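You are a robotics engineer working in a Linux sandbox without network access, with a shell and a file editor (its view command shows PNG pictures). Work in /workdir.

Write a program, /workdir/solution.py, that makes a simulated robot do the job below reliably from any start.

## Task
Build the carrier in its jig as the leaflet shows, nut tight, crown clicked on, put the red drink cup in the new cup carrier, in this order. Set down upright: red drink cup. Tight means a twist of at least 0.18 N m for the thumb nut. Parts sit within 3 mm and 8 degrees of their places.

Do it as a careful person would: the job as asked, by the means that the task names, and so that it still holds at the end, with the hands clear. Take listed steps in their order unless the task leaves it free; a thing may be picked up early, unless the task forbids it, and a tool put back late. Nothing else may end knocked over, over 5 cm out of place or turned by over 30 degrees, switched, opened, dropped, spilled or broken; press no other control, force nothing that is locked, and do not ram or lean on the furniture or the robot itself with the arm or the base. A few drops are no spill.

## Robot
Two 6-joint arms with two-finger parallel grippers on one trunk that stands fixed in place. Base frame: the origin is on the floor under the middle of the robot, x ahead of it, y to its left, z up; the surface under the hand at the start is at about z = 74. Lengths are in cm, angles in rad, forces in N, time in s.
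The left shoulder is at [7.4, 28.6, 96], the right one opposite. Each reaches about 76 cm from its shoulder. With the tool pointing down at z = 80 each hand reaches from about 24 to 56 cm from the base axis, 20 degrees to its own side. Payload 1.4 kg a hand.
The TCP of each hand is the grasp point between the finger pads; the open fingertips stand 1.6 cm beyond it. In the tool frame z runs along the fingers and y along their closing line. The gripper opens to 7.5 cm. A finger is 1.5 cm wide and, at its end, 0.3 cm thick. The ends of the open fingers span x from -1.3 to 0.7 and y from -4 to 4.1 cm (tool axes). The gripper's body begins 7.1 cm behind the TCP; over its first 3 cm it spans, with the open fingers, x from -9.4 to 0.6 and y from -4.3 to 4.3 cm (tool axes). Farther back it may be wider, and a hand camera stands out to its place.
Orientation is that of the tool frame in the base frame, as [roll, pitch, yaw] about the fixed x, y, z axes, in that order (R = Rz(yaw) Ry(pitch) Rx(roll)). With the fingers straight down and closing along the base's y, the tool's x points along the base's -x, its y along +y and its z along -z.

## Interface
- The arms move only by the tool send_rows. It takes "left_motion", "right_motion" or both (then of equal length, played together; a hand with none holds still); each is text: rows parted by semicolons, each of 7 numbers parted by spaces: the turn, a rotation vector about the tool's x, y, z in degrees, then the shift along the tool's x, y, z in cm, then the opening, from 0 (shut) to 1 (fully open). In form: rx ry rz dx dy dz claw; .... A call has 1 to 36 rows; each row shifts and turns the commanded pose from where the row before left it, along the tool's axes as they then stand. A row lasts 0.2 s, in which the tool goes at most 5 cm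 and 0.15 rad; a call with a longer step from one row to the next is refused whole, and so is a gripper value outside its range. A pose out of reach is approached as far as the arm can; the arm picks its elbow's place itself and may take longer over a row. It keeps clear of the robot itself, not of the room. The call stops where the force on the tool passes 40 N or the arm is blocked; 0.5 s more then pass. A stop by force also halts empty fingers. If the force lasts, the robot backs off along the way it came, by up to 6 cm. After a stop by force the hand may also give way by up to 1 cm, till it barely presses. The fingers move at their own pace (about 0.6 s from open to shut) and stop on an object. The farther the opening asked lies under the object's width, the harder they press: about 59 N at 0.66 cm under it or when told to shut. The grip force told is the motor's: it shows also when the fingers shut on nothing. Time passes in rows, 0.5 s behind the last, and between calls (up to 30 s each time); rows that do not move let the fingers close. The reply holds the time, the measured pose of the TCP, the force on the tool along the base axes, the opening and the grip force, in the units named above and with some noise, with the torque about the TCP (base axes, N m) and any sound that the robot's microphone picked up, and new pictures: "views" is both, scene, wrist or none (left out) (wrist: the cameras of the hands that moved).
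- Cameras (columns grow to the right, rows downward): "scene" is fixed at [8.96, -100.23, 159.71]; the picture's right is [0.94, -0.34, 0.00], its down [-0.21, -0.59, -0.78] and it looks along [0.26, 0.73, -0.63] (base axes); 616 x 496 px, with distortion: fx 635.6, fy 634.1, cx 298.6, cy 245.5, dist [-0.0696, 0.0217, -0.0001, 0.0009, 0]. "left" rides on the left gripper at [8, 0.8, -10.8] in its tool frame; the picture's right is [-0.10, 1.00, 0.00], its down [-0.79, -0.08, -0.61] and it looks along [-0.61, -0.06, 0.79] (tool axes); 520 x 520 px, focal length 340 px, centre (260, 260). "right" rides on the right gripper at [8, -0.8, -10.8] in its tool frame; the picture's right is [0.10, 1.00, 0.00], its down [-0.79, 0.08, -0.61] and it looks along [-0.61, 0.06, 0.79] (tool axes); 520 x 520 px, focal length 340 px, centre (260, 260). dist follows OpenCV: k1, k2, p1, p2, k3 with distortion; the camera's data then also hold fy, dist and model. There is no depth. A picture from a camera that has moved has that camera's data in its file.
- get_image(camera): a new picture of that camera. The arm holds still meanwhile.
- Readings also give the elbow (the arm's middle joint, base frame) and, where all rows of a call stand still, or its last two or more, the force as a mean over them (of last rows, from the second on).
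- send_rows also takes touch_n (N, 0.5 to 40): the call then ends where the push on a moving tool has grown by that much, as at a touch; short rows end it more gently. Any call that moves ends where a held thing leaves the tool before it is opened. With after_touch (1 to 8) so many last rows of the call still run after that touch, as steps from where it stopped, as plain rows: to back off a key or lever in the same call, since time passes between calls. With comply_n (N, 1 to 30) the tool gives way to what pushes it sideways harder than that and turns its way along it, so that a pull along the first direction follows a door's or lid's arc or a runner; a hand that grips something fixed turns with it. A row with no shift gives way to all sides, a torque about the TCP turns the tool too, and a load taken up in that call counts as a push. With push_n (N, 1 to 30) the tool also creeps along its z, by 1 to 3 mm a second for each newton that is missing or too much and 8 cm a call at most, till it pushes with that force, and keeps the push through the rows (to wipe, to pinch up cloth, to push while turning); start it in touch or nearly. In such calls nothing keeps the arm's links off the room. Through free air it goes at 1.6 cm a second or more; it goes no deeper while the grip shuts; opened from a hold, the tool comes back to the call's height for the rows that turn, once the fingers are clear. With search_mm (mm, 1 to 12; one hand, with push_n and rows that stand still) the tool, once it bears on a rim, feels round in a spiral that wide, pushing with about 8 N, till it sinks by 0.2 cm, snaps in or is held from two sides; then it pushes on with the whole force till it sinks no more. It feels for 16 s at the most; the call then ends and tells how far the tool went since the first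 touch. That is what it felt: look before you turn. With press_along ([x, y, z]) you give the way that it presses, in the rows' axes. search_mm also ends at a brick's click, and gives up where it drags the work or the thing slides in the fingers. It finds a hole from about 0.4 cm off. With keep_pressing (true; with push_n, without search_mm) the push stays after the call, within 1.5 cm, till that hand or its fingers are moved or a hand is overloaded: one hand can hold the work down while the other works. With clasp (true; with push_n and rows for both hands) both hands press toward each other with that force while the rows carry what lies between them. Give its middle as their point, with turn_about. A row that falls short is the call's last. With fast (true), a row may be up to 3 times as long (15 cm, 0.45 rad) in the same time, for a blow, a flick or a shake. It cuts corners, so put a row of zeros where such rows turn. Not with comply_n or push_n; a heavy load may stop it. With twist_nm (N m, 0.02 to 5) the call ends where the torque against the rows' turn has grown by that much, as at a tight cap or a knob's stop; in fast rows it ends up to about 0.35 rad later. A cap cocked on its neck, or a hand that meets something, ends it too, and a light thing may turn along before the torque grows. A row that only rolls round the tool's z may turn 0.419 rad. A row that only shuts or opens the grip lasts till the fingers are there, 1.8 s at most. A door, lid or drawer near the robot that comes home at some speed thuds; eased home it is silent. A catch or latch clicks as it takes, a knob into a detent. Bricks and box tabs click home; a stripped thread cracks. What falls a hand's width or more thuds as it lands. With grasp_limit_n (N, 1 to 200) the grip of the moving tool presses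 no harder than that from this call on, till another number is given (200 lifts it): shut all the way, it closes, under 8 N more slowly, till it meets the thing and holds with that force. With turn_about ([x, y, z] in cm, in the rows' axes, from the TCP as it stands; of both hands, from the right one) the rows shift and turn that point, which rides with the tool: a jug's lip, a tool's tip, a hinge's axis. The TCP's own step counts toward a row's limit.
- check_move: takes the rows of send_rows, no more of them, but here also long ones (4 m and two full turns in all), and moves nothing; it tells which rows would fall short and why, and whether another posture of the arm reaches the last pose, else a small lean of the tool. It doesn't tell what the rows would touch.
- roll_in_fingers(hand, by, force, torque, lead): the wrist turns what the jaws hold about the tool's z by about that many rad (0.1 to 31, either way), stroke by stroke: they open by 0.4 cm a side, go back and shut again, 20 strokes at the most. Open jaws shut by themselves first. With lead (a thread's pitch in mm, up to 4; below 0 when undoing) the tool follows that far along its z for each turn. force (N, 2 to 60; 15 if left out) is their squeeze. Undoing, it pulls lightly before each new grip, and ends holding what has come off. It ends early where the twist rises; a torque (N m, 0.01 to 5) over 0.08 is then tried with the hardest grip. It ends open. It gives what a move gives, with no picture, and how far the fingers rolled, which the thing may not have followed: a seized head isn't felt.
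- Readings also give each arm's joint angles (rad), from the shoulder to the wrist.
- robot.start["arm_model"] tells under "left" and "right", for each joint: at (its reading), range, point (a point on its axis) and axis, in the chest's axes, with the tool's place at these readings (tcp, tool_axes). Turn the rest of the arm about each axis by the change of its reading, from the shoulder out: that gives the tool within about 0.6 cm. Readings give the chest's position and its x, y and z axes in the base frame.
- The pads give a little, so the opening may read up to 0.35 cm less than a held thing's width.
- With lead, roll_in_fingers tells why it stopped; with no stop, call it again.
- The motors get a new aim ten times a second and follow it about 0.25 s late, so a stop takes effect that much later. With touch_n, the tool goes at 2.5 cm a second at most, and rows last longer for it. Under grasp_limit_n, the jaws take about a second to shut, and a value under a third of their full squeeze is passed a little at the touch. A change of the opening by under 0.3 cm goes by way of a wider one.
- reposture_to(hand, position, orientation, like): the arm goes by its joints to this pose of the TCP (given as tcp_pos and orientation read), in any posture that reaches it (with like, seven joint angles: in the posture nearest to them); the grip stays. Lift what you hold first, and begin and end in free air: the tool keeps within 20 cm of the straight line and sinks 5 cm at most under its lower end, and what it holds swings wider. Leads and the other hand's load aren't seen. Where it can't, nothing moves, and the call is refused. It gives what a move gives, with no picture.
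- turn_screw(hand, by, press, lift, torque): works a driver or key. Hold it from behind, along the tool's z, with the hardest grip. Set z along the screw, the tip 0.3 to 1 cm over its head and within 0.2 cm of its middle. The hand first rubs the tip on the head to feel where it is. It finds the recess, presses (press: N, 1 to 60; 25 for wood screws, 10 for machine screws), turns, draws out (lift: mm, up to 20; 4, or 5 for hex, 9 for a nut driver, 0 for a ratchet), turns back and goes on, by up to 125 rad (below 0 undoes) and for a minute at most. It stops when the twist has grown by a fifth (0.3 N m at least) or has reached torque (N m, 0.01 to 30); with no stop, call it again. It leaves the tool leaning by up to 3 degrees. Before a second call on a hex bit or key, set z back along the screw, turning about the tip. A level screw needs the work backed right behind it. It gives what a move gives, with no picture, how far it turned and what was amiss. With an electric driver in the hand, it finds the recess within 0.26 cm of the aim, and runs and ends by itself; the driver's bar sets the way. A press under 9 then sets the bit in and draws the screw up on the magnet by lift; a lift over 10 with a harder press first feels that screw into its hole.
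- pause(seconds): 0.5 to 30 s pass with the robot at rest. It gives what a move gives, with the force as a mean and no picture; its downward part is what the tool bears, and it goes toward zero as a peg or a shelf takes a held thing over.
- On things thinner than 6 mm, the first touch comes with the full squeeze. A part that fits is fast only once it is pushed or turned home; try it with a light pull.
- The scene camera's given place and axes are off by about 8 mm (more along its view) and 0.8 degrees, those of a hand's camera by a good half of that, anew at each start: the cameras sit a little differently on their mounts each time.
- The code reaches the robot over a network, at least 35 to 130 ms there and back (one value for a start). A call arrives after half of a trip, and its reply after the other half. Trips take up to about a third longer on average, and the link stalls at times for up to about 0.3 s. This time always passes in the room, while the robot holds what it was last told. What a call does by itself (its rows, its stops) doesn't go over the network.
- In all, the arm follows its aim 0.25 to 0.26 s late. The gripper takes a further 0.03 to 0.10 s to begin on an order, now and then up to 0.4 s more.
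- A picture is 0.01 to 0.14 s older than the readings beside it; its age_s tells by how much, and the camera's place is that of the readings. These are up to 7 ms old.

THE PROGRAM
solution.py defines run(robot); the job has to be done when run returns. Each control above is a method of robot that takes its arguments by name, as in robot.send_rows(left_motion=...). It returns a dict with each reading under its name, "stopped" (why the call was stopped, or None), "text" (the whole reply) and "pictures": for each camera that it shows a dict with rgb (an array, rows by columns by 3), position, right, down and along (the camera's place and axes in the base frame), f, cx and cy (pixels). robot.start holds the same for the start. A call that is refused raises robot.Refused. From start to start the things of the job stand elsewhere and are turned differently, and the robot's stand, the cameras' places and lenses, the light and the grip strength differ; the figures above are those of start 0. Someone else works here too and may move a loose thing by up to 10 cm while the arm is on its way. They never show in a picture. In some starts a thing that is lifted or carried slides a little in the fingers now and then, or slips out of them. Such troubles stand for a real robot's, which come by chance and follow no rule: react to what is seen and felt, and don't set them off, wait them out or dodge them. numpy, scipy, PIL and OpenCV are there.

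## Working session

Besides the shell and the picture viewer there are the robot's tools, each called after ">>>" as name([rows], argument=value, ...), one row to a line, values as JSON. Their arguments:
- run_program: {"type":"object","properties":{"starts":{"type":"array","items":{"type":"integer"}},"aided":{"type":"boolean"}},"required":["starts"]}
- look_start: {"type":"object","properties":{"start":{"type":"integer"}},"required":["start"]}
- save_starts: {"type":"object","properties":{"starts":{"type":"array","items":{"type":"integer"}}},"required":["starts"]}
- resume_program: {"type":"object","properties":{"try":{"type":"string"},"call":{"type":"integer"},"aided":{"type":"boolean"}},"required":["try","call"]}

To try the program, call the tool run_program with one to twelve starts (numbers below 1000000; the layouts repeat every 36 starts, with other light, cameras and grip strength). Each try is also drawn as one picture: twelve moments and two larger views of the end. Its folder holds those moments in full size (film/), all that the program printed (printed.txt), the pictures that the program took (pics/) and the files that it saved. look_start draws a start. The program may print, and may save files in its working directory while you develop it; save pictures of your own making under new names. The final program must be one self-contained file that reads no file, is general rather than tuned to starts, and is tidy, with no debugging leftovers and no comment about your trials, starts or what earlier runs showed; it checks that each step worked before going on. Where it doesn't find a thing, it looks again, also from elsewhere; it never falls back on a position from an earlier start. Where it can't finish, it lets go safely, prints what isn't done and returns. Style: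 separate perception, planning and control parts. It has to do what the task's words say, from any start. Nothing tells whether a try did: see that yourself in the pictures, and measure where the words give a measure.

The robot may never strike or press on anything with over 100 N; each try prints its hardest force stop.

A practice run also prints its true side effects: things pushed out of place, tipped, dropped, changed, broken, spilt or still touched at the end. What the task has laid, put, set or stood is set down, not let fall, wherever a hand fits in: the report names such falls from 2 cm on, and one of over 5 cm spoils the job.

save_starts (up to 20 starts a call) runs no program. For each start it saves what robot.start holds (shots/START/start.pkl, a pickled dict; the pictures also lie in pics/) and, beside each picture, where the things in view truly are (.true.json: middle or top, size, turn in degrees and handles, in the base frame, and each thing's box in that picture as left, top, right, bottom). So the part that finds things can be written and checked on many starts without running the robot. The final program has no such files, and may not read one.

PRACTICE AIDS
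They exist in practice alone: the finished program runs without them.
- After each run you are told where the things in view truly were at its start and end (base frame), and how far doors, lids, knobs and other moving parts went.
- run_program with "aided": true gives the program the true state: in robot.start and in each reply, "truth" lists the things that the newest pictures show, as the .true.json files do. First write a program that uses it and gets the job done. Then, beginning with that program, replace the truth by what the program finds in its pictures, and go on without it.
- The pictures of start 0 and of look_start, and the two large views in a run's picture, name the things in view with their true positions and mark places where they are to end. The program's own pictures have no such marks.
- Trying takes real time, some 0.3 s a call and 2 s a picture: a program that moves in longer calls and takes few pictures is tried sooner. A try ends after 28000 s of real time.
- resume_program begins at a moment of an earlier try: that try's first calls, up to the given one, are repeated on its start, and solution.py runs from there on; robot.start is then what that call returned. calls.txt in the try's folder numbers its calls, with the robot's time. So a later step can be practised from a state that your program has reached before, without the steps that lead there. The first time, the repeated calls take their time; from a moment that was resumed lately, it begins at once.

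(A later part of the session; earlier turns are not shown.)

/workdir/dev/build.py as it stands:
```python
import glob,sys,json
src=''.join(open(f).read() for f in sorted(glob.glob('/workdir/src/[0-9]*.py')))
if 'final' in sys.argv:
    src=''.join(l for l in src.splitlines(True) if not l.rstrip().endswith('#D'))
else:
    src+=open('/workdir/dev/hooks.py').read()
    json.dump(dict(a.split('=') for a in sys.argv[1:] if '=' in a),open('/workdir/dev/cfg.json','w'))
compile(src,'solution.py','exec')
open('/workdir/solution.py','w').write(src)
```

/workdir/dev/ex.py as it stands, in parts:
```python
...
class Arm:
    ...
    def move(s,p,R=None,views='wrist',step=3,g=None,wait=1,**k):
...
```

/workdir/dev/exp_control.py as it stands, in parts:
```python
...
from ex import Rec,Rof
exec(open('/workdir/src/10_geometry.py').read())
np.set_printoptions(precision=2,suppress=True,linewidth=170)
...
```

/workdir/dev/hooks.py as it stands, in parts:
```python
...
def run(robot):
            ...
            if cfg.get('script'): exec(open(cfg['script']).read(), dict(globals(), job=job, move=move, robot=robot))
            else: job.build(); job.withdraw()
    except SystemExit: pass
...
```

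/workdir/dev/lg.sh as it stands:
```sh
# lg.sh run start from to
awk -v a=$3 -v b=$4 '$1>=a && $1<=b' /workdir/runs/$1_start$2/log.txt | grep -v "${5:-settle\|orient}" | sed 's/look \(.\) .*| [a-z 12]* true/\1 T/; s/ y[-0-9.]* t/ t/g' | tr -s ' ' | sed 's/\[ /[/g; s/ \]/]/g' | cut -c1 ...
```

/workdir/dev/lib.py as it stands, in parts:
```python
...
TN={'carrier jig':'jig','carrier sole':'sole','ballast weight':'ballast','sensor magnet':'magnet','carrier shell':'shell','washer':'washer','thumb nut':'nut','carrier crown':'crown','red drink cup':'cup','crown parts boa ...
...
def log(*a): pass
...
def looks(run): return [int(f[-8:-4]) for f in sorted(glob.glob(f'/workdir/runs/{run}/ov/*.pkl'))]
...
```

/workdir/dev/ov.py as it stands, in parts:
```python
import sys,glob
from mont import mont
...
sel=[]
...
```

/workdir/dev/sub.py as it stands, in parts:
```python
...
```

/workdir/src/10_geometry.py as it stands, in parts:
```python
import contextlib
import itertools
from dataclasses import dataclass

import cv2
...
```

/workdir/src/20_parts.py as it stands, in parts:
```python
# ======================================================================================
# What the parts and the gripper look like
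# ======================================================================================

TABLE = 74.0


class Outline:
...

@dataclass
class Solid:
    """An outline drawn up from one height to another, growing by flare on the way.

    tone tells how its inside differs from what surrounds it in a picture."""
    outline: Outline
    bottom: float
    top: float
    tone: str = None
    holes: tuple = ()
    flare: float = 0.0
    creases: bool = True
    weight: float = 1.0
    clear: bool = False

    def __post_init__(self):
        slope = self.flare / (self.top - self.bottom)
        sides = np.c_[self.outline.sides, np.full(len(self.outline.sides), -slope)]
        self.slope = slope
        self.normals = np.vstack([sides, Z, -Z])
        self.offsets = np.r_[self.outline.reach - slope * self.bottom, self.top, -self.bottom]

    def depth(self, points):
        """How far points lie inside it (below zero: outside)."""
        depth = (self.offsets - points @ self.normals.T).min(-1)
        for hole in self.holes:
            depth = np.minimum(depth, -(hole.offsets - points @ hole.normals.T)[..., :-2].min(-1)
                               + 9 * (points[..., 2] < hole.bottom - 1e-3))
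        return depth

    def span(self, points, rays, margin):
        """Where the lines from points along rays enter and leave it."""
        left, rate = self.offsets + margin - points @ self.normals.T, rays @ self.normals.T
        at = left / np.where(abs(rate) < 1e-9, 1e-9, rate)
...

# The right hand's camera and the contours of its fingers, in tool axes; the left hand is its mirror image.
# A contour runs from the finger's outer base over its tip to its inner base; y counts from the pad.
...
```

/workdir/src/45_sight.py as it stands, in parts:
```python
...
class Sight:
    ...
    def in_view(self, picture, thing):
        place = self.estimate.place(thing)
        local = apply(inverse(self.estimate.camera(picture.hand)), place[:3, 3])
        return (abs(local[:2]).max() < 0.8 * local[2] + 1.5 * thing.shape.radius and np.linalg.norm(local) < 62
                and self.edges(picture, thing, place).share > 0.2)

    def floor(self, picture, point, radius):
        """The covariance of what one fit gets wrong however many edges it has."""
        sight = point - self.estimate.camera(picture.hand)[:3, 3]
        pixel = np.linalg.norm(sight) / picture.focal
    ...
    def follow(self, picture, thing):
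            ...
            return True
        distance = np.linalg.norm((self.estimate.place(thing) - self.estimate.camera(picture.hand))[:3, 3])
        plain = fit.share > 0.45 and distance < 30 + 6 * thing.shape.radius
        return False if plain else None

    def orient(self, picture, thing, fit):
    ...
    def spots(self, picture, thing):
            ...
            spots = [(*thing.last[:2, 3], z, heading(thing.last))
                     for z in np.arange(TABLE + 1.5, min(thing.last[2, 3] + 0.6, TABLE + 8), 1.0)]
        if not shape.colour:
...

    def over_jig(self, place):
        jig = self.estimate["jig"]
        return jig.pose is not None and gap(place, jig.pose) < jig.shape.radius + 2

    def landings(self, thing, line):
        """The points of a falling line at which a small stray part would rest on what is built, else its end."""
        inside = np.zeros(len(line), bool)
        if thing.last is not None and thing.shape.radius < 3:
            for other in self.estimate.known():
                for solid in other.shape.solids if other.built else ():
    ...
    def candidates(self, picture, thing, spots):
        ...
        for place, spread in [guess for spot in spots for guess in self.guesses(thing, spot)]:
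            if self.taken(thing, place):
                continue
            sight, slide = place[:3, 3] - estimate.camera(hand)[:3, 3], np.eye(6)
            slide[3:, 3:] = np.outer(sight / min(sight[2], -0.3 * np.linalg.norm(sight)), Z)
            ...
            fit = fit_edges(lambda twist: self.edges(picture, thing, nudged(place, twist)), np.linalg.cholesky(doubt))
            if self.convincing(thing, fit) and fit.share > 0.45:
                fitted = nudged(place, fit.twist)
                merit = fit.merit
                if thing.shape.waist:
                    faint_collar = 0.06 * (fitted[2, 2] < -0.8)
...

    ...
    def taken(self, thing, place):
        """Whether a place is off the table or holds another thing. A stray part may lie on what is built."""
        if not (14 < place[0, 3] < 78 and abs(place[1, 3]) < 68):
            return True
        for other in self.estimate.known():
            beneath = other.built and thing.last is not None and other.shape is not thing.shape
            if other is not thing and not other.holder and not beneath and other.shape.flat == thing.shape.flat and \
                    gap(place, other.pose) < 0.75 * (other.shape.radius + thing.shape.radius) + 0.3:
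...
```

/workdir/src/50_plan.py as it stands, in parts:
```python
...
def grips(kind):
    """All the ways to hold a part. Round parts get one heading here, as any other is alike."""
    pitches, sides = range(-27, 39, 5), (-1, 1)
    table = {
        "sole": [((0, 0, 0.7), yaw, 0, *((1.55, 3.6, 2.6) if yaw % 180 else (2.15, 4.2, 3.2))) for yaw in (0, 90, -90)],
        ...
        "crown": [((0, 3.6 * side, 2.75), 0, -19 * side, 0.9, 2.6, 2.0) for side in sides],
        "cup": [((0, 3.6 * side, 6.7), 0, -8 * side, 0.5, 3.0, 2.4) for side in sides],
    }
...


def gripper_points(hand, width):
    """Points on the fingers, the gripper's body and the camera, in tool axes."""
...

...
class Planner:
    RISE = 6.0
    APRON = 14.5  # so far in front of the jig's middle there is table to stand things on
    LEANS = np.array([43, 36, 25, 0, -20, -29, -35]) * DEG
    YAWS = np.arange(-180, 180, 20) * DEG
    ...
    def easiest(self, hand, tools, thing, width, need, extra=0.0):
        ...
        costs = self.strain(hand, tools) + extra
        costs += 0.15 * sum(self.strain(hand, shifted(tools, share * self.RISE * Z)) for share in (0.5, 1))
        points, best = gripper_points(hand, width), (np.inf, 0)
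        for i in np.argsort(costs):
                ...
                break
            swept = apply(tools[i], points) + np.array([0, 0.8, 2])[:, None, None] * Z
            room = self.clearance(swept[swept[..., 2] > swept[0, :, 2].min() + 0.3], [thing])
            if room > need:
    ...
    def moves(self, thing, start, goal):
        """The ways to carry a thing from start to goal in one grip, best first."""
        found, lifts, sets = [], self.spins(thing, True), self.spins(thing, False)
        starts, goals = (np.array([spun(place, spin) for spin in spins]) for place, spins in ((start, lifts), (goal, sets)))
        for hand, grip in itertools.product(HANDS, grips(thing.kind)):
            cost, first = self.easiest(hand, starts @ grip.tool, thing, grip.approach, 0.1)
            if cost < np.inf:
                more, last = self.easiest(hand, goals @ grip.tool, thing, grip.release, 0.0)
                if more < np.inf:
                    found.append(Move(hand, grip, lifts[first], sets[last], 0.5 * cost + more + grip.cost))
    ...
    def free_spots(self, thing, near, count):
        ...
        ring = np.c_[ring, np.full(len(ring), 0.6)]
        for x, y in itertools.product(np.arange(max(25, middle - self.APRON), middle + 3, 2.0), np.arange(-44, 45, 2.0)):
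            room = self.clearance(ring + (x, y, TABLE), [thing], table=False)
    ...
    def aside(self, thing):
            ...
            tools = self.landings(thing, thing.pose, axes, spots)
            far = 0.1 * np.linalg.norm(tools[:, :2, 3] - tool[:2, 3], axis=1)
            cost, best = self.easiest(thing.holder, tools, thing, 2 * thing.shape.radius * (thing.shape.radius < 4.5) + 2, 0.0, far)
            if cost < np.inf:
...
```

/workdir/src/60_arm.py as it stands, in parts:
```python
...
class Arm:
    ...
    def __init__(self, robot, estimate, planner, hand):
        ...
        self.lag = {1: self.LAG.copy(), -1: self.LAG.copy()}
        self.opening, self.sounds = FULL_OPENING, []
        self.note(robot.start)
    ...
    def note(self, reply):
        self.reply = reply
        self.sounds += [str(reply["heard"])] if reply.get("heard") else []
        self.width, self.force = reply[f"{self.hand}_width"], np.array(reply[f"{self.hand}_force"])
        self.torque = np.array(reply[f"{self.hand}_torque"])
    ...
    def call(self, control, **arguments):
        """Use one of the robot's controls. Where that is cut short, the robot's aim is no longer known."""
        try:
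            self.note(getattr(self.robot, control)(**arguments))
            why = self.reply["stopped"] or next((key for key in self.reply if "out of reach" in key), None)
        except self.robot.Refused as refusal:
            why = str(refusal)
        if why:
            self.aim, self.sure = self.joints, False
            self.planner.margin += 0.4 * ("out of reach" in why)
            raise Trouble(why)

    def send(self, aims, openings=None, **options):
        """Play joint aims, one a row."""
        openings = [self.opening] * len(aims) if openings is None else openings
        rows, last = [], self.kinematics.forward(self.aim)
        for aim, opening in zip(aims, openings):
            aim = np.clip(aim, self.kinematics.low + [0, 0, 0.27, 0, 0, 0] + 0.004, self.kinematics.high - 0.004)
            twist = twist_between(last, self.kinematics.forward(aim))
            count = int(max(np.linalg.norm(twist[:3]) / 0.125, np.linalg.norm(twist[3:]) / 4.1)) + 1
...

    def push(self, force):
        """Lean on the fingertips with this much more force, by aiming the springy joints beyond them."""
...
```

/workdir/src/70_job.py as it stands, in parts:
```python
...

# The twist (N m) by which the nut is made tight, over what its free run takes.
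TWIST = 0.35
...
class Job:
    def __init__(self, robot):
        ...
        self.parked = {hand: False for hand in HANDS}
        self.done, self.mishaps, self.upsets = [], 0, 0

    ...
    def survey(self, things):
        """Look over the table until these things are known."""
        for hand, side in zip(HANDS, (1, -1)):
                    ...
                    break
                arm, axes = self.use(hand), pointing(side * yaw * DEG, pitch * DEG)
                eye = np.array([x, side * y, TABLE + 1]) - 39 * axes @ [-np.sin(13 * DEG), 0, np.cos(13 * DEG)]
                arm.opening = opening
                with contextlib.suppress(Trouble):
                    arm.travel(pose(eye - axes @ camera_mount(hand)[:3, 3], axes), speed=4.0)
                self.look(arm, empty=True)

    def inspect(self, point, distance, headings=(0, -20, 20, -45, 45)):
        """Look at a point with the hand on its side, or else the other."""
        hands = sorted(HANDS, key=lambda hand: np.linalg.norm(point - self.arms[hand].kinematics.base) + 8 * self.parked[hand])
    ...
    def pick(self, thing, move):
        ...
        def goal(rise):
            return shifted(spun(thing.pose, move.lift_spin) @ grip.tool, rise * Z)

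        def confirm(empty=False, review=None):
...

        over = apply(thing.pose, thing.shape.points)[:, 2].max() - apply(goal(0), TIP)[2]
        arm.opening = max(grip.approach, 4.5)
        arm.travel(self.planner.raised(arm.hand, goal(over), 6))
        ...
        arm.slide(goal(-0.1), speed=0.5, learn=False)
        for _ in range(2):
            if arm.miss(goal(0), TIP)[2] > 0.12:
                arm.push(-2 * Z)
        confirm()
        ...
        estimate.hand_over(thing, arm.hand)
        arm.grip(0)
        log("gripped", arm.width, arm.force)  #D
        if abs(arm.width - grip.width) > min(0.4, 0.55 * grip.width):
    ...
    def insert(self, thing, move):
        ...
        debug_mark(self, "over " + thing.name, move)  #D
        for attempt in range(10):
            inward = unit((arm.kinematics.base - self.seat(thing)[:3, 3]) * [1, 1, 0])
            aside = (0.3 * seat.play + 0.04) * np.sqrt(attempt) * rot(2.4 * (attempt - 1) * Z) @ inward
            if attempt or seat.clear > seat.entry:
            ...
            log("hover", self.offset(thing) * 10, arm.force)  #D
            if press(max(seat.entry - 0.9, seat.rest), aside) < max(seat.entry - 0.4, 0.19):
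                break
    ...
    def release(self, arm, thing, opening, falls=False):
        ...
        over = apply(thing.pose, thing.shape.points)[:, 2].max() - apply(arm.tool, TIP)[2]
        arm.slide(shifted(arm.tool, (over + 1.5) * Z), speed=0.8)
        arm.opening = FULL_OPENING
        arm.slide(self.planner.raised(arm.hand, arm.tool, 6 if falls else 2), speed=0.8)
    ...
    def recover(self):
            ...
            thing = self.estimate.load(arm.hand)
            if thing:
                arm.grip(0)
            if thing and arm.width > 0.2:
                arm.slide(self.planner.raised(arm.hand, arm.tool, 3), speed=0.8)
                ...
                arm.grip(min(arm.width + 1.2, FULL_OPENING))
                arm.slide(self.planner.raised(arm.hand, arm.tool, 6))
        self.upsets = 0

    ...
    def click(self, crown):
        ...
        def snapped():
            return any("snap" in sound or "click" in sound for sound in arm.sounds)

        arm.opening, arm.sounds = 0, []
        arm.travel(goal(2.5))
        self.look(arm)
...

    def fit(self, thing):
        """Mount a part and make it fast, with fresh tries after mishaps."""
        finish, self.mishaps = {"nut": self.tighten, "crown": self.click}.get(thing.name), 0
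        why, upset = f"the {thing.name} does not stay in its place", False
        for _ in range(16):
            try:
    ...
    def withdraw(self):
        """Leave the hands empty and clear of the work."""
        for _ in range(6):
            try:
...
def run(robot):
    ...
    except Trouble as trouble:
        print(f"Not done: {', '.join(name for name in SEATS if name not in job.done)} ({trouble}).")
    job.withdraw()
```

```bash
cd /workdir/dev; python3 - <<'EOF'
from lib import *
import os
for f in sorted(glob.glob('/workdir/runs/0[12]*/log.txt')):
    if 'out of reach' not in open(f).read(): continue
    run=f.split('/')[-2]
    if run in('022_start3','022_start4'): continue
    c=0
    for i,(n,k,d) in enumerate(ex.load(run)):
        for a in d:
            if 'out of reach' in a and c<3: c+=1;print(run,i,d[a][:260])
EOF
bash lg.sh 022 31 755 790 | cut -c1-120; bash lg.sh 022 26 400 412
```

```text
011_start11 230 row 3 (row 3: the arm would meet the robot's body; short by 0.3 cm and 0.0 rad)
014_start3 49 row 6 (row 6: the arm would meet the robot's body; short by 0.3 cm and 0.035 rad)
 755 creep [-0.5 0.02 -2.8]
 755 hover [-1.05 -0.36 13.7] [5.5 5.9 -1.1]
 757 r T [0. 0. 6.6] t0 est [-0.06 -0.2 6.66] t0.3
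 757 pressed [-0.13 -0.16 6.48] [0.1 0. 0.7]
 759 r T [0.1 0. 6.1] t0 est [0.02 -0.16 6.16] t0.4
 759 pressed [0.73 0.29 1.4] [-0.7 1.4 3.3]
 760 SOUND {'heard': 'snap'}
 763 r T [0. 0. 6.] t0 est [-0.02 -0.14 6.07] t0.4
 763 seated? crown [0. 0.2 0.47] 0.03 0.0
 763 ===== click clock 1286 real 2031
 766 l T [0. 0. 6.] t0 est [-0. -0.14 6.06] t0.2
 768 push [-3. 1.1 7.2] [0.93 -2.26 1.34]
 769 push [-3.7 1.5 12.8] [0.38 -2.11 1.22]
 770 push [-1.2 1.1 17.6] [-0.25 -1.55 -0.16]
 771 push [-2.1 1.5 22.5] [-1.1 -0.68 -1.04]
 772 TROUBLE stopped in row 6 (left hand): the arm was blocked (hand on something outside); the commanded pose
 774 seated? crown [0.02 0.18 0.25] 0.18 0.0
 774 seated? crown [0.02 0.18 0.25] 0.18 0.0
 774 ===== click clock 1317 real 2064
 777 l T [0. 0. 6.] t0 est [0. -0.04 6.04] t0.2
 779 push [3.2 -1.9 3.8] [4.06 -3.02 2.33]
 780 push [2.4 -1.6 8.9] [3.24 -2.59 0.91]
 781 push [1.3 -1.3 13.6] [2.34 -2.12 -0.3]
 782 push [-0.3 -1.3 17.3] [1.83 -1.75 -0.83]
 783 push [-1.2 -0.1 21.2] [-0.05 -0.8 -2.02]
 784 push [-2.1 -1.4 26.7] [-2.93 0.71 -6.44]
 787 l T [0. 0. 6.] t0 est [-0.1 -0.02 6.06] t0.4
 787 clicked [0.12 0.1 0.31] 0.37
 787 seated? crown [0.03 0.16 0.31] 0.49 0.0
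 787 ===== cup clock 1338 real 2093
 787 seated? cup [-237.89 -288.04 -68.45] 0.13 0.0
 787 seated? cup [-237.89 -288.04 -68.45] 0.13 0.0
 787 move cup right 2.59 33.85
 790 r T [-13.2 -34.8 4.1] t0 est [-14.15 -34.7 4.09] t0.0
 401 stroke [-0.09 -0.89 6.87] 2.5 [3.2 1.9 0.6]
 402 twist 0.0
 405 r T [-0.1 0. 6.1] t0 est [-0.03 -0.08 6.06] t0.7
 408 stroke [-0.14 -1.1 6.87] 1.86 [2.1 3. 0.5]
 408 TROUBLE the fingers missed the nut
 410 seated? nut [-0.13 -1.12 6.87] 0.5 0.0
 410 seated? nut [-0.13 -1.12 6.87] 0.5 0.0
 410 ===== tighten clock 693 real 888
 410 stroke right 3.43 18.0 70.0
 412 r T [0. -0.1 6.1] t0 est [-0.03 -0.13 6.07] t0.6
```

```bash
cd /workdir/dev; bash lg.sh 022 18 953 1025 | grep -v creep| cut -c1-120; python3 ov.py 022_start18 955 958 974 980 982 988 999 1000
```

```text
 953 r T [0. 0.1 5.4] t0 est [0.01 -0.06 5.35] t0.2
 953 tight [0.73 -0.14 -0.34]
 953 ===== crown clock 1593 real 2302
 953 seated? crown [-49.34 -523.47 -39.87] 5.22 0.0
 953 seated? crown [-49.34 -523.47 -39.87] 5.22 0.0
 953 move crown right 0.52 19.23
 955 lost crown
 955 look r cup 
 955 TROUBLE the crown is not as it was
 959 look r cup 
 961 look r cup 
 963 look r cup 
 965 look r 
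 967 look r cup 
 969 look r 
 972 l T [9.4 -24.6 2.8] t12 est [-0.3 0.75 3.66] t9.2
 972 seated? crown [-1.07 7.73 -23.08] 9.24 0.0
 972 seated? crown [-1.07 7.73 -23.08] 9.24 0.0
 972 move crown left 1.35 19.23
 974 lost crown
 974 l T [9.4 -24.6 2.8] t12 est [-0.39 0.71 3.49] t10.5
 974 TROUBLE the crown is not as it was
 976 seated? crown [-2.67 3.35 -24.73] 10.81 0.0
 976 seated? crown [-2.67 3.35 -24.73] 10.81 0.0
 976 move crown left 1.66 20.56
 978 l T [9.4 -24.6 2.8] t12 est [-0.39 0.7 3.46] t10.6
 980 l T [9.4 -24.6 2.8] t12 est [-0.39 0.71 3.46] t10.6
 982 l T [9.4 -24.6 2.8] t12 est [-0.39 0.71 3.46] t10.5
 982 TROUBLE the crown does not show under the hand
 986 l T [9.4 -24.6 2.8] t12 est [-0.07 0.69 3.35] t11.2
 986 seated? crown [1.67 4.33 -26.05] 11.39 0.0
 986 seated? crown [1.67 4.33 -26.05] 11.39 0.0
 986 move crown left 1.93 20.56
 988 l T [9.4 -24.6 2.8] t12 est [-0.03 0.73 3.34] t11.4
 990 l T [9.4 -24.6 2.8] t12 est [-0. 0.73 3.33] t11.3
 992 l T [9.4 -24.6 2.8] t12 est [0. 0.74 3.32] t11.3
1000 l T [9.4 -24.6 2.8] t12 est [0. 0.75 3.32] t11.3
1000 before grip [2.73 -1.45 26.39] [-4. 5. 17.7]
1001 gripped 0.0 [-1.9 6.8 15.6]
1001 TROUBLE the fingers missed the crown
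1005 look l jig sold crod she cup was nut 
1007 l T [9.4 -24.6 2.8] t12 est [9.46 -24.48 2.82] t11.3
1007 seated? crown [133.46 -223.62 -30.02] 11.31 0.0
1007 seated? crown [133.46 -223.62 -30.02] 11.31 0.0
1007 move crown right 0.72 22.89
1010 r T [9.4 -24.6 2.8] t12 est [9.57 -24.6 2.72] t12.2
1012 r T [9.4 -24.6 2.8] t12 est [9.58 -24.61 2.71] t12.2
1014 r T [9.4 -24.6 2.8] t12 est [9.57 -24.6 2.72] t12.3
1021 r T [9.4 -24.6 2.8] t12 est [9.57 -24.6 2.73] t12.3
1021 before grip [-0.57 -0.33 -4.13] [-3.2 1. 3.3]
1022 gripped 0.88 [0.2 -0.9 4.3]
1023 r T [9.7 -24.7 2.9] t11 est [9.75 -24.71 2.81] t10.7
1025 r T [9.1 -25.1 3.7] t14 est [9.29 -24.97 3.79] t13.6
```

View /workdir/dev/m1.png

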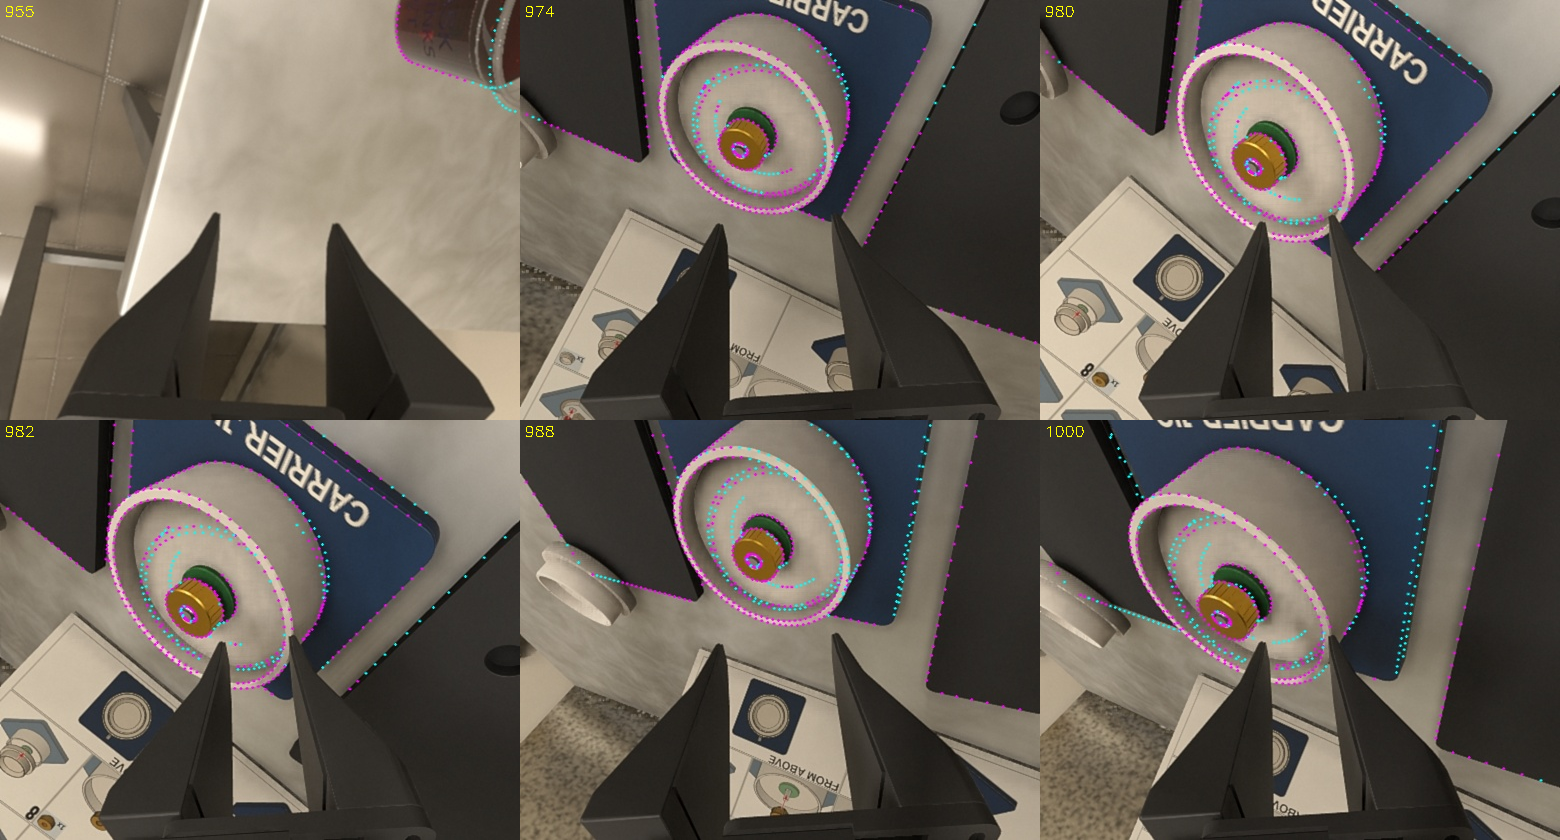

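```bash
cd /workdir/dev; cat > t_moved.py <<'EOF'
from lib import *
for run in sorted(glob.glob('/workdir/runs/0[12][0-9]_*')):
    run=run.split('/')[-1]
    if run[:3] not in('014','017','020','021','022'): continue
    last={};out=[]
    for i,(n,k,d) in enumerate(ex.load(run)):
        tr=d.get('truth') or []
        if not d['pictures']: continue
        hold=any(d[h+'_grip_force']>5 for h in HANDS)
        for x in tr:
            nm=TN.get(x['name'],x['name']);c=np.array(x['centre'])
            if nm=='magnet': continue
            if nm in last and not hold and not last[nm][1] and np.linalg.norm(c-last[nm][0])>(0.15 if nm in('jig','sole board','crown board') else 1.0) and abs(c[2]-last[nm][0][2])<1.5: out.append(f"{i}:{nm} {np.linalg.norm(c-last[nm][0]):.1f}")
            last[nm]=c,hold
    print(run,out[:8])
EOF
python3 t_moved.py; python3 - <<'EOF'
import sys; sys.path.insert(0,'/workdir/dev')
from lib import *
prev=None
for n in looks('022_start18'):
    if n>956: break
    S=pickle.load(open(f'/workdir/runs/022_start18/ov/{n:04d}.pkl','rb'))['thing crown']
    cur=None if S['pose'] is None else tuple(np.round(S['pose'][:2,3]/3))
    if cur!=prev: print(n,None if cur is None else S['pose'][:3,3],S['sightings'],S['misses'])
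    prev=cur
EOF
```

```text
20 [ 59.45 -29.5   75.43] 1 0
615 [ 35.07 -55.37  73.97] 1 0
955 None 1 1Traceback (most recent call last):
  File "/workdir/dev/t_moved.py", line 11, in <module>
    nm=TN.get(x['name'],x['name']);c=np.array(x['centre'])
                                              ~^^^^^^^^^^
KeyError: 'centre'
```

```bash
cd /workdir/dev; sed -i "s/^        for x in tr:/        for x in [x for x in tr if 'centre' in x]:/" t_moved.py; python3 t_moved.py; python3 ov.py 022_start18 20 615 
```

```text
014_start0 []
014_start1 []
014_start3 []
014_start5 []
017_start0 []
017_start1 []
017_start11 []
017_start5 []
020_start18 []
020_start30 []
021_start18 []
021_start26 []
021_start3 []
021_start30 []
022_start10 []
022_start18 []
022_start25 []
022_start26 []
022_start3 ['57:ballast 5.0']
022_start31 []
022_start33 []
022_start4 []
```

View /workdir/dev/m1.png

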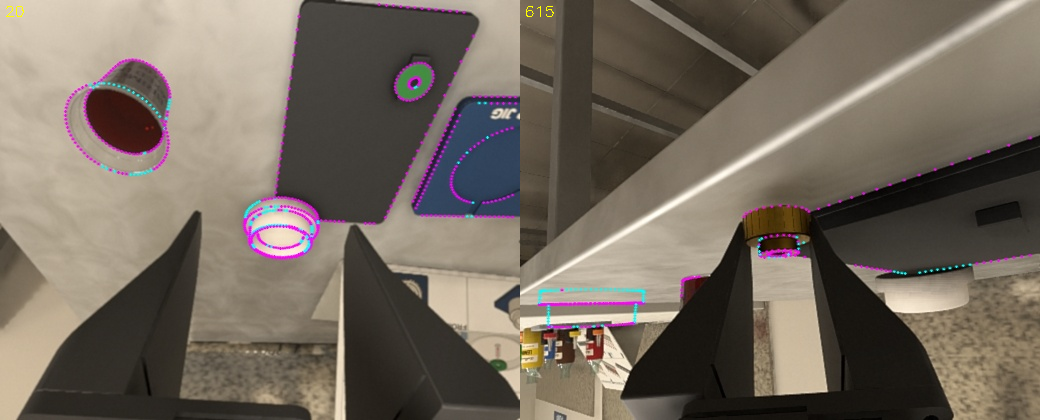

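```bash
cd /workdir/dev; cp -r ../src src_022; python3 - <<'EOF'
from sub import *
# ---- seats go with the parts
cut('src/70_job.py','@dataclass\nclass Seat:','# The twist (N m)','')
sub('src/20_parts.py','''# The right hand's camera and''','''
@dataclass
class Seat:
    """Where a part belongs on its base, and heights over that: it is free of all from clear on, meets its guide at
    entry, is caught in it below caught, is let go at rest, and is put in below home. play is its room to the sides."""
    base: str
    offset: tuple
    clear: float
    entry: float
    caught: float
    rest: float
    home: float
    play: float


SEATS = {
    "sole": Seat("jig", (0, 0, 1.2), 0.8, 0.3, 0.19, -0.3, 0.22, 0.2),
    "ballast": Seat("sole", (0, 0, 0.4), 4.7, 2.25, 1.85, -0.2, 0.35, 0.075),
    "magnet 1": Seat("ballast", (0, 2.61, 0), 1.0, 1.0, 0.82, -0.1, 0.5, 0.05),
    "magnet 2": Seat("ballast", (0, -2.61, 0), 1.0, 1.0, 0.82, -0.1, 0.5, 0.05),
    "shell": Seat("sole", (0, 0, 0.4), 4.7, 2.45, 2.05, -0.2, 0.3, 0.04),
    "washer": Seat("sole", (0, 0, 2.9), 2.2, 2.2, 1.8, 0.4, 0.5, 0.05),
    "nut": Seat("sole", (0, 0, 3.4), 1.7, 1.7, 1.3, 0.6, 1.2, 0.05),
    "crown": Seat("shell", (0, 0, 2.6), 2.1, 1.4, 1.0, -0.1, 0.6, 0.09),
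    "cup": Seat("crown", (0, 0, 2.6), 1.0, 1.0, 0.7, -0.2, 0.6, 0.3),
}


def seat_height(name):
    return seat_height(SEATS[name].base) + SEATS[name].offset[2] if name in SEATS else TABLE


# The right hand's camera and''',
'TABLE = 74.0\n','TABLE = 74.0\nAPRON = 20.5  # from the table\'s front edge to the middle of the jig\n',
'# What the parts and the gripper look like','# What the parts and the gripper look like, and where the parts belong')
sub('src/10_geometry.py','import itertools\n','import itertools\nimport re\n')
# ---- sight
sub('src/45_sight.py',
'''        distance = np.linalg.norm((self.estimate.place(thing) - self.estimate.camera(picture.hand))[:3, 3])
        plain = fit.share > 0.45 and distance < 30 + 6 * thing.shape.radius
        return False if plain else None
''','''        place = self.estimate.place(thing)
        near = np.linalg.norm((place - self.estimate.camera(picture.hand))[:3, 3]) < 30 + 6 * thing.shape.radius
        return False if fit.share > 0.45 and near and (thing.holder or not self.grazes(picture, place)) else None

    def grazes(self, picture, place):
        """Whether the camera is so low that a thing at this place would show against the room."""
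        return unit((self.estimate.camera(picture.hand) - place)[:3, 3])[2] < 0.33
''',
'np.arange(TABLE + 1.5, min(thing.last[2, 3] + 0.6, TABLE + 8), 1.0)]','seat_height(thing.name) + np.arange(0.3, 5.0, 1.0) if z < thing.last[2, 3] + 1]',
'''            if self.taken(thing, place):
                continue
            sight''','''            if self.taken(thing, place) or self.grazes(picture, place):
                continue
            sight''',
'''            if self.convincing(thing, fit) and fit.share > 0.45:
                fitted = nudged(place, fit.twist)
                merit = fit.merit
''','''            if self.convincing(thing, fit) and fit.share > 0.45 and not self.taken(thing, nudged(place, fit.twist)):
                fitted, merit = nudged(place, fit.twist), fit.merit
''',
'''        if not (14 < place[0, 3] < 78 and abs(place[1, 3]) < 68):
            return True
        for other in self.estimate.known():
            beneath = other.built and thing.last is not None and other.shape is not thing.shape
''','''        jig = self.estimate["jig"]
        edge = 14 if jig.pose is None or thing is jig else jig.pose[0, 3] - APRON + 0.7 * thing.shape.radius - 3
        if not (edge < place[0, 3] < 78 and abs(place[1, 3]) < 68):
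            return True
        stray = thing.last is not None and (thing.shape.radius < 3 or place[2, 3] > seat_height(thing.name) - 0.6)
        for other in self.estimate.known():
            beneath = other.built and stray and other.shape is not thing.shape
''')
# ---- plan
sub('src/50_plan.py',
'''    pitches, sides = range(-27, 39, 5), (-1, 1)
''','''    pitches, sides = (-45, -49) if kind == "cup" else range(-27, 39, 5), (-1, 1)
''',
'''[((0, 3.6 * side, 6.7), 0, -8 * side, 0.5, 3.0, 2.4) for side in sides],''','''[((-1.0, 0, 3.0), 0, 0, 6.4, FULL_OPENING, FULL_OPENING)],''',
'''def gripper_points(hand, width):''','''def slant(tools):
    """The level way that a hand draws back for each cm it rises. One that reaches in under a rim goes along its fingers."""
    return (tools[..., :3, 2] / tools[..., 2, 2:3] - Z) * ramp(tools[..., 2, :1], 0.58, 0.66)


def gripper_points(hand, width):''',
'''    APRON = 14.5  # so far in front of the jig's middle there is table to stand things on
''','',
'middle - self.APRON)','middle - APRON + 6)',
'''        costs += 0.15 * sum(self.strain(hand, shifted(tools, share * self.RISE * Z)) for share in (0.5, 1))
''','''        ways = Z + slant(tools)
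        costs += 0.15 * sum(self.strain(hand, shifted(tools, self.RISE * way)) for way in (0.5 * Z, ways))
''',
'''np.array([0, 0.8, 2])[:, None, None] * Z
''','''np.array([0, 0.8, 2])[:, None, None] * ways[i]
''',
'''        """The ways to carry a thing from start to goal in one grip, best first."""
''','''        """The ways to carry a thing from start to goal in one grip, best first.

        To keep the cup level on its way, the wrist stays rolled to one side."""
''',
'''        for hand, grip in itertools.product(HANDS, grips(thing.kind)):
            cost, first = self.easiest(hand, starts @ grip.tool, thing, grip.approach, 0.1)
            if cost < np.inf:
                more, last = self.easiest(hand, goals @ grip.tool, thing, grip.release, 0.0)
''','''        for hand, grip, side in itertools.product(HANDS, grips(thing.kind), (1, -1) if thing.name == "cup" else (0,)):
            ends = starts @ grip.tool, goals @ grip.tool
            barred = [np.where(side * self.estimate.readings(hand, tools)[:, 5] < 0, np.inf, 0) for tools in ends]
            cost, first = self.easiest(hand, ends[0], thing, grip.approach, 0.1, barred[0])
            if cost < np.inf:
                more, last = self.easiest(hand, ends[1], thing, grip.release, 0.0, barred[1])
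''',
'''            far = 0.1 * np.linalg.norm(tools[:, :2, 3] - tool[:2, 3], axis=1)
''','''            far = 0.1 * np.linalg.norm(tools[:, :2, 3] - tool[:2, 3], axis=1) + (1 - tools[:, :3, 1] @ tool[:3, 1])
''')
# ---- arm
sub('src/60_arm.py',
'''        """Use one of the robot's controls. Where that is cut short, the robot's aim is no longer known."""
        try:
            self.note(getattr(self.robot, control)(**arguments))
            why = self.reply["stopped"] or next((key for key in self.reply if "out of reach" in key), None)
        except self.robot.Refused as refusal:
            why = str(refusal)
        if why:
            self.aim, self.sure = self.joints, False
            self.planner.margin += 0.4 * ("out of reach" in why)
            raise Trouble(why)
''','''        """Use one of the robot's controls. Where that is cut short, the robot's aim is no longer known."""
        try:
            self.note(getattr(self.robot, control)(**arguments))
            why = self.reply["stopped"] or self.shortfall()
        except self.robot.Refused as refusal:
            why = str(refusal)
        if why:
            self.aim, self.sure = self.joints, False
            self.planner.margin += 0.4 * ("robot's body" in why)
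            raise Trouble(why)

    def shortfall(self):
        """What the robot tells of rows that it could not reach, unless they were only off by a slight turn."""
        told = " ".join(str(text) for key, text in self.reply.items() if "out of reach" in key)
        misses = np.array(re.findall(r"short by ([\\d.]+) cm and ([\\d.]+) rad", told), float)
        self.sure = self.sure and not told
        return None if len(misses) and (misses < (0.15, 0.08)).all() else told
''',
'self.opening, self.sounds = FULL_OPENING, []','self.opening, self.snaps = FULL_OPENING, 0',
'''        self.sounds += [str(reply["heard"])] if reply.get("heard") else []
''','''        self.snaps += any(sound in str(reply.get("heard")) for sound in ("snap", "click"))
''',
'''    def push(self, force):''','''    def grasp(self, thing):
        """Shut the fingers on a thing. The thin cup gets a light grip of set width, in which its taper rests."""
        if thing.name == "cup":
            self.grip(0, 15)
            self.grip(max(self.width - 0.25, 0))
        else:
            self.grip(0)

    def push(self, force):''')
# ---- job
sub('src/70_job.py',
'''                arm, axes = self.use(hand), pointing(side * yaw * DEG, pitch * DEG)
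                eye = np.array([x, side * y, TABLE + 1]) - 39 * axes @ [-np.sin(13 * DEG), 0, np.cos(13 * DEG)]
''','''                turn, distance = (0, 18, -18)[self.surveys % 3], (39, 31)[self.surveys % 2]
                arm, axes = self.use(hand), pointing((side * yaw + turn) * DEG, pitch * DEG)
                eye = np.array([x, side * y, TABLE + 1]) - distance * axes @ [-np.sin(13 * DEG), 0, np.cos(13 * DEG)]
''',
'''                self.look(arm, empty=True)

    def inspect''','''                self.look(arm, empty=True)
        self.surveys += 1

    def inspect''',
'"""Look over the table until these things are known."""','"""Look over the table until these things are known, each time from a little elsewhere."""',
'self.done, self.mishaps, self.upsets = [], 0, 0','self.done, self.mishaps, self.upsets, self.surveys = [], 0, 0, 0',
'''            return shifted(spun(thing.pose, move.lift_spin) @ grip.tool, rise * Z)
''','''            tool = spun(thing.pose, move.lift_spin) @ grip.tool
            return shifted(tool, rise * Z + min(rise, over) * slant(tool))
''',
'''        over = apply(thing.pose, thing.shape.points)[:, 2].max() - apply(goal(0), TIP)[2]
''','''        over = apply(thing.pose, thing.shape.points)[:, 2].max() - apply(spun(thing.pose, move.lift_spin) @ grip.tool, TIP)[2]
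''',
'''        for _ in range(2):
            if arm.miss(goal(0), TIP)[2] > 0.12:
''','''        if arm.miss(goal(0), TIP)[2] > 1.2:
            estimate.forget(thing)
            raise Trouble(f"the fingers do not get down to the {thing.name}")
        for _ in range(2):
            if arm.miss(goal(0), TIP)[2] > 0.12:
''',
'''        arm.grip(0)
        log("gripped"''','''        arm.grasp(thing)
        for each in self.arms.values():
            each.snaps = 0
        log("gripped"''',
'for attempt in range(10):','for attempt in range(14):',
'* np.sqrt(attempt) * rot(','* np.sqrt(attempt % 7) * rot(',
'< max(seat.entry - 0.4, 0.19):','< seat.caught:',
'''        arm.slide(shifted(arm.tool, (over + 1.5) * Z), speed=0.8)
''','''        arm.slide(shifted(arm.tool, (over + 1.5) * Z + over * slant(arm.tool)), speed=0.8)
''',
'''            if thing:
                arm.grip(0)
''','''            if thing:
                arm.grasp(thing)
''',
'''                arm.slide(self.planner.raised(arm.hand, arm.tool, 6))
''','''                arm.slide(self.planner.raised(arm.hand, shifted(arm.tool, 5 * slant(arm.tool)), 6))
''',
'''            return any("snap" in sound or "click" in sound for sound in arm.sounds)

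        arm.opening, arm.sounds = 0, []
''','''            return any(each.snaps for each in self.arms.values())

        arm.opening = 0
''',
'''        """Leave the hands empty and clear of the work."""
''','''        """Leave the hands empty and clear of the work."""
''')
EOF
cat t_plan2.py; sed -n 1,40p t_plan.py
```

```text
from t_plan import *
for s in map(int,sys.argv[1:]):
    E=world(s);P=Planner(E);J=E['jig'].pose;out=f'{s:2d} x{J[0,3]:.0f}'
    for name,g in (('sole',(0,0,1.2)),('ballast',(0,0,1.6)),('magnet 1',(0,2.6,1.6)),('magnet 2',(0,-2.6,1.6)),('shell',(0,0,1.6)),('washer',(0,0,4.1)),('nut',(0,0,4.6)),('crown',(0,0,4.2)),('cup',(0,0,6.8))):
        t=E[name]
        if t.pose is None: out+=f' {name[:3]}:unseen';continue
        goal=J@pose(g)@pose(max(SEATS[name].rest,0)*Z);m=P.moves(t,t.pose,goal)
        if not m or m[0].cost>6:
            c,mv,pl=P.relay(t,goal);out+=f' {name[:3]}:{m[0].cost if m else 99:.0f}/relay {c:.1f} {pl[:2,3] if mv else None}'
        if len(P.free_spots(t,(36,0),8))<3: out+=f' {name[:3]}:spots{len(P.free_spots(t,(36,0),8))}'
        t.pose=J@pose(g)
    print(out,flush=True)
from lib import *
def world(s):
    st=kin0.start(s);E=Estimate(st);tr=kin0.truth(s);n=0
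    for k,v in tr.items():
        if k not in TN: continue
        for x in v:
            name=TN[k]
            if name=='magnet': n+=1;name+=f' {n}'
            t=E[name];R=rot((x['yaw']+90)*DEG*Z) if t.shape.period else np.eye(3)
            c=np.array(x['centre'])-R@[.8*(name=='sole'),0,t.shape.height/2+(.4 if name=='crown board' else 0)]
            if t.shape.flat: c[2]=74
            t.pose=pose(c,R)
    return E
if __name__=='__main__':
  for s in map(int,sys.argv[1:]):
    E=world(s);P=Planner(E);J=E['jig'].pose;out=f'{s:2d}';t0=time.time()
    for name,g in (('sole',(0,0,1.2)),('ballast',(0,0,1.6)),('magnet 1',(0,2.6,1.9)),('magnet 2',(0,-2.6,1.9)),('shell',(0,0,1.6)),('washer',(0,0,4.3)),('nut',(0,0,4.5)),('crown',(0,0,4.1)),('cup',(0,0,6.7))):
        t=E[name]
        if t.pose is None: continue
        goal=J@pose(g);m=P.moves(t,t.pose,goal)
        if m:
            m=m[0];a=goal@pose(turn=rot(m.set_spin*Z))@m.grip.tool
            out+=f' {name[:3]}:{m.hand[0]}{np.arccos(-a[2,2])/DEG:.0f}/{m.cost:.1f}'
        else: out+=f' {name[:3]}:NONE   '
        t.pose=goal
    print(out,f'{time.time()-t0:.0f}s',flush=True)
```

```bash
cd /workdir/dev; sed -i 's/1.0, 1.0, 0.7, -0.2, 0.6, 0.3)/1.0, 1.0, 0.7, -0.2, 0.6, 0.2)/' ../src/20_parts.py; cat > t_cupplan.py <<'EOF'
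from t_plan import *
for g in grips('cup'):
    p=apply(g.tool,gripper_points('right',7.5));r=np.hypot(p[:,0],p[:,1]);zc=p[:,2].clip(0,8.2)
    d=np.hypot((r-(2.7+zc*.125+.35*(zc>7.8))),p[:,2]-zc)
    palm=apply(g.tool,np.array([(x,0,-7.1) for x in np.arange(-9.4,.7,.5)]))
    print('fingers',d.min().round(2),'palm',np.hypot(palm[:,0]-4.1,palm[:,2]-8.2).min().round(2),'lowest',p[:,2].min().round(2))
rng=np.random.default_rng(0)
for s in range(36):
    E=world(s);P=Planner(E);J=E['jig'].pose
    for name in list(SEATS)[:-1]:
        if E[name].pose is not None: E[name].pose=pose((*J[:2,3],seat_height(name)),J[:3,:3]);E[name].built=True
    t=E['cup']
    if t.pose is None: print(s,'unseen');continue
    out=f'{s:2d} jig {J[:2,3].round()} cup {t.pose[:2,3].round()}'
    goal=pose((*J[:2,3],seat_height('cup')));m=P.moves(t,t.pose,goal)
    if m: 
        m=m[0];a,b=spun(t.pose,m.lift_spin)@m.grip.tool,spun(goal,m.set_spin)@m.grip.tool
        E.joints[m.hand]=E.readings(m.hand,shifted(a,2.5*Z));E.hand_over(t,m.hand);t.pose=inverse(m.grip.tool)
        path=P.route(m.hand,P.raised(m.hand,shifted(b,2*Z),2.5),6.4)
        out+=f' {m.hand[0]} {m.cost:.1f} {E.readings(m.hand,a)} '+('NOROUTE' if path is None else f'lean {max(map(lean,E.tool(m.hand,path)@t.pose))/DEG:.0f} top {(E.tool(m.hand,path)@t.pose)[:,2,3].max()-74:.0f}')
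    else:
        c,mv,pl=P.relay(t,goal);out+=f' relay {c:.1f} {pl[:2,3] if mv else None}'
    print(out,flush=True)
EOF
python3 t_cupplan.py
```

```text
fingers 0.44 palm 1.52 lowest 2.54
fingers 0.47 palm 1.54 lowest 1.64
 0 jig [40.  0.] cup [ 42. -36.] r 7.9 [-0.56  0.97  1.59  0.95  0.86  1.05] lean 0 top 11
 1 jig [44. 10.] cup [ 42. -26.] r 8.3 [-0.28  1.01  1.5   1.04  0.88  0.97] lean 0 top 11
 2 jig [44. 10.] cup [ 33. -23.] r 8.0 [-0.18  0.91  1.76  1.04  1.    0.69] lean 0 top 11
 3 jig [40.  5.] cup [ 30. -29.] r 7.5 [ 0.48  0.88  1.85  1.04  2.07 -0.58] lean 0 top 11
 4 jig [50.  5.] cup [ 56. -32.] r 8.8 [-0.35  1.15  1.19  0.81  0.79  1.57] lean 0 top 11
 5 jig [50.  5.] cup [ 49. -33.] r 8.6 [-0.42  1.08  1.34  0.96  0.81  1.23] lean 0 top 11
 6 jig [44.  0.] cup [ 47. -37.] r 8.2 [-0.52  1.12  1.26  1.08  0.84  1.1 ] lean 0 top 11
 7 jig [50.  5.] cup [ 44. -35.] r 8.5 [-0.5   0.99  1.54  0.92  0.84  1.13] lean 0 top 11
 8 jig [54. 10.] cup [ 58. -28.] relay 16.8 [40.  6.]
 9 jig [44.  5.] cup [ 59. -32.] r 8.7 [ 0.25  1.17  1.14  0.73  2.35 -1.72] lean 0 top 11
10 jig [40. -5.] cup [ 52. -43.] r 8.0 [-0.59  1.11  1.27  0.83  0.79  1.48] lean 0 top 11
11 jig [44. -5.] cup [ 51. -46.] r 8.2 [-0.66  1.16  1.16  0.95  0.79  1.38] lean 0 top 11
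12 jig [44.  5.] cup [ 35. -40.] r 7.9 [ 0.09  0.93  1.71  1.03  2.19 -0.79] lean 0 top 11
13 jig [50.  5.] cup [ 57. -35.] r 8.8 [-0.39  1.26  0.95  0.97  0.79  1.51] lean 0 top 11
14 jig [50.  5.] cup [ 62. -38.] r 9.1 [-0.4   1.19  1.11  0.56  0.83  1.98] lean 0 top 11
15 jig [50. -5.] cup [ 59. -48.] r 8.8 [-0.06  1.18  1.12  0.61  2.33 -1.9 ] lean 0 top 11
16 jig [50. -5.] cup [ 48. -51.] r 8.4 [-0.15  1.2   1.09  1.05  2.34 -1.29] lean 0 top 11
17 jig [44.  5.] cup [ 56. -37.] r 8.6 [ 0.16  1.15  1.18  0.79  2.36 -1.6 ] lean 0 top 11
18 jig [50. -5.] cup [ 42. -44.] r 8.2 [-0.75  1.04  1.45  1.03  0.86  1.03] lean 0 top 11
19 jig [44. 15.] cup [ 49. -20.] r 9.1 [ 0.56  1.1   1.3   0.95  2.33 -1.28] lean 0 top 11
20 jig [40.  0.] cup [ 41. -44.] r 7.9 [-0.77  1.02  1.49  1.02  0.87  1.01] lean 0 top 11
21 jig [44. -5.] cup [ 36. -44.] r 7.8 [-0.85  0.93  1.7   0.96  0.9   0.92] lean 0 top 11
22 jig [50. 15.] cup [ 43. -24.] relay 15.5 [ 35. -20.]
23 jig [54. 10.] cup [ 67. -30.] relay 17.5 [40.  6.]
24 jig [54.  5.] cup [ 56. -32.] relay 16.7 [40.  0.]
25 jig [44.  0.] cup [ 42. -45.] r 8.1 [-0.75  1.06  1.4   1.06  0.86  1.03] lean 0 top 11
26 jig [54. -5.] cup [ 60. -47.] r 8.8 [-0.04  1.23  1.01  0.68  2.33 -1.87] lean 0 top 11
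27 jig [44.  5.] cup [ 42. -30.] r 8.2 [ 0.39  0.96  1.62  0.93  2.28 -1.04] lean 0 top 11
28 jig [44.  5.] cup [ 41. -29.] r 8.1 [-0.36  1.02  1.5   1.1   0.92  0.87] lean 0 top 11
29 jig [44. 10.] cup [ 37. -32.] r 8.0 [-0.47  0.96  1.65  1.08  0.97  0.75] lean 0 top 11
30 jig [50. 15.] cup [ 38. -25.] relay 15.5 [35. -4.]
31 jig [54.  5.] cup [ 41. -30.] relay 16.2 [40.  0.]
32 jig [54.  5.] cup [ 52. -37.] relay 16.6 [40.  2.]
33 jig [54. 15.] cup [ 48. -26.] relay 16.7 [40. 12.]
34 jig [50.  5.] cup [ 56. -32.] r 8.8 [-0.36  1.13  1.22  0.8   0.79  1.56] lean 0 top 11
35 jig [50. -5.] cup [ 44. -46.] r 8.3 [-0.04  1.06  1.38  0.99  2.31 -1.15] lean 0 top 11
```

```bash
cd /workdir/dev; python3 - <<'EOF'
from sub import *
sub('src/70_job.py',
'''    def fit(self, thing):''','''    def stand_back(self, cup):
        """Draw the hands away. True if the cup is still seen in the carrier."""
        if not self.inspect(apply(cup.pose, 4 * Z), 34).get(cup):
            self.verify(cup)
        return self.seated(cup)

    def fit(self, thing):''',
'''        finish, self.mishaps = {"nut": self.tighten, "crown": self.click}.get(thing.name), 0
        why, upset = f"the {thing.name} does not stay in its place", False
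''','''        finish = {"nut": self.tighten, "crown": self.click, "cup": self.stand_back}.get(thing.name)
        why, upset, self.mishaps = f"the {thing.name} does not stay in its place", False, 0
''',
'''        """Leave the hands empty and clear of the work."""
        for _ in range(6):
            try:
                if any(map(self.estimate.load, HANDS)) or self.mishaps:
                    self.recover()
                return self.use(None)
            except Trouble:
                self.mishaps += 1
''','''        """Give up: leave the hands empty and clear of the work."""
        for _ in range(6):
            with contextlib.suppress(Trouble):
                self.recover()
                return self.use(None)
''',
'''        print(f"Not done: {', '.join(name for name in SEATS if name not in job.done)} ({trouble}).")
    job.withdraw()''','''        job.withdraw()
        print(f"Not done: {', '.join(name for name in SEATS if name not in job.done)} ({trouble}).")''')
sub('dev/hooks.py','else: job.build(); job.withdraw()','else: job.build()')
EOF
cd ..; python3 dev/build.py ck=/workdir/runs/022_start33/ck_0667_cup.pkl
```

```text
(no output)
```

>>> resume_program(try="022_start33", call=667, aided=true)

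```text
start 33: the program ran to its end; ended at 1677 s after 318 calls; force stops 0; side effects: cc cup is still touched; picture: runs/025_start33/film.png
truly, at the start (base frame, cm): carrier jig middle [54.5, 15.0, 74.8], turned -90.0 degrees; carrier sole middle [63.1, 49.6, 77.7], turned -90.0 degrees; ballast weight middle [50.8, 49.1, 75.7], turned -90.0 degrees; sensor magnet middle [38.4, 16.9, 75.0], turned 135.0 degrees; sensor magnet middle [43.2, 16.2, 75.0], turned 12.0 degrees; carrier shell middle [63.6, 35.9, 77.2], turned -90.0 degrees; washer middle [44.1, 1.1, 76.2], turned -90.0 degrees; thumb nut middle [44.7, -13.7, 74.8], turned -8.0 degrees; carrier crown middle [58.8, -6.7, 77.0], turned 90.0 degrees; red drink cup middle [48.1, -26.2, 78.1], turned 81.0 degrees; new cup carrier top [58.8, -6.7, 77.8], turned 90.0 degrees; crown parts board middle [51.0, -2.5, 75.0], turned -90.0 degrees; sole parts board middle [58.3, 42.6, 74.6], turned -90.0 degrees
truly, at the end (base frame, cm): carrier jig middle [54.5, 15.0, 74.8], turned -90.0 degrees; carrier sole middle [55.3, 15.1, 77.7], turned -92.0 degrees; carrier shell middle [54.4, 15.1, 77.6], turned -90.0 degrees; carrier crown middle [54.4, 15.1, 80.0], turned 46.0 degrees; red drink cup middle [44.7, -23.1, 78.1], turned 101.0 degrees; new cup carrier top [54.4, 15.1, 80.8], turned 46.0 degrees; crown parts board middle [51.0, -2.5, 75.0], turned -90.0 degrees; sole parts board middle [58.3, 42.6, 74.6], turned -90.0 degrees
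EXC Trouble('the fingers missed the cup')
```

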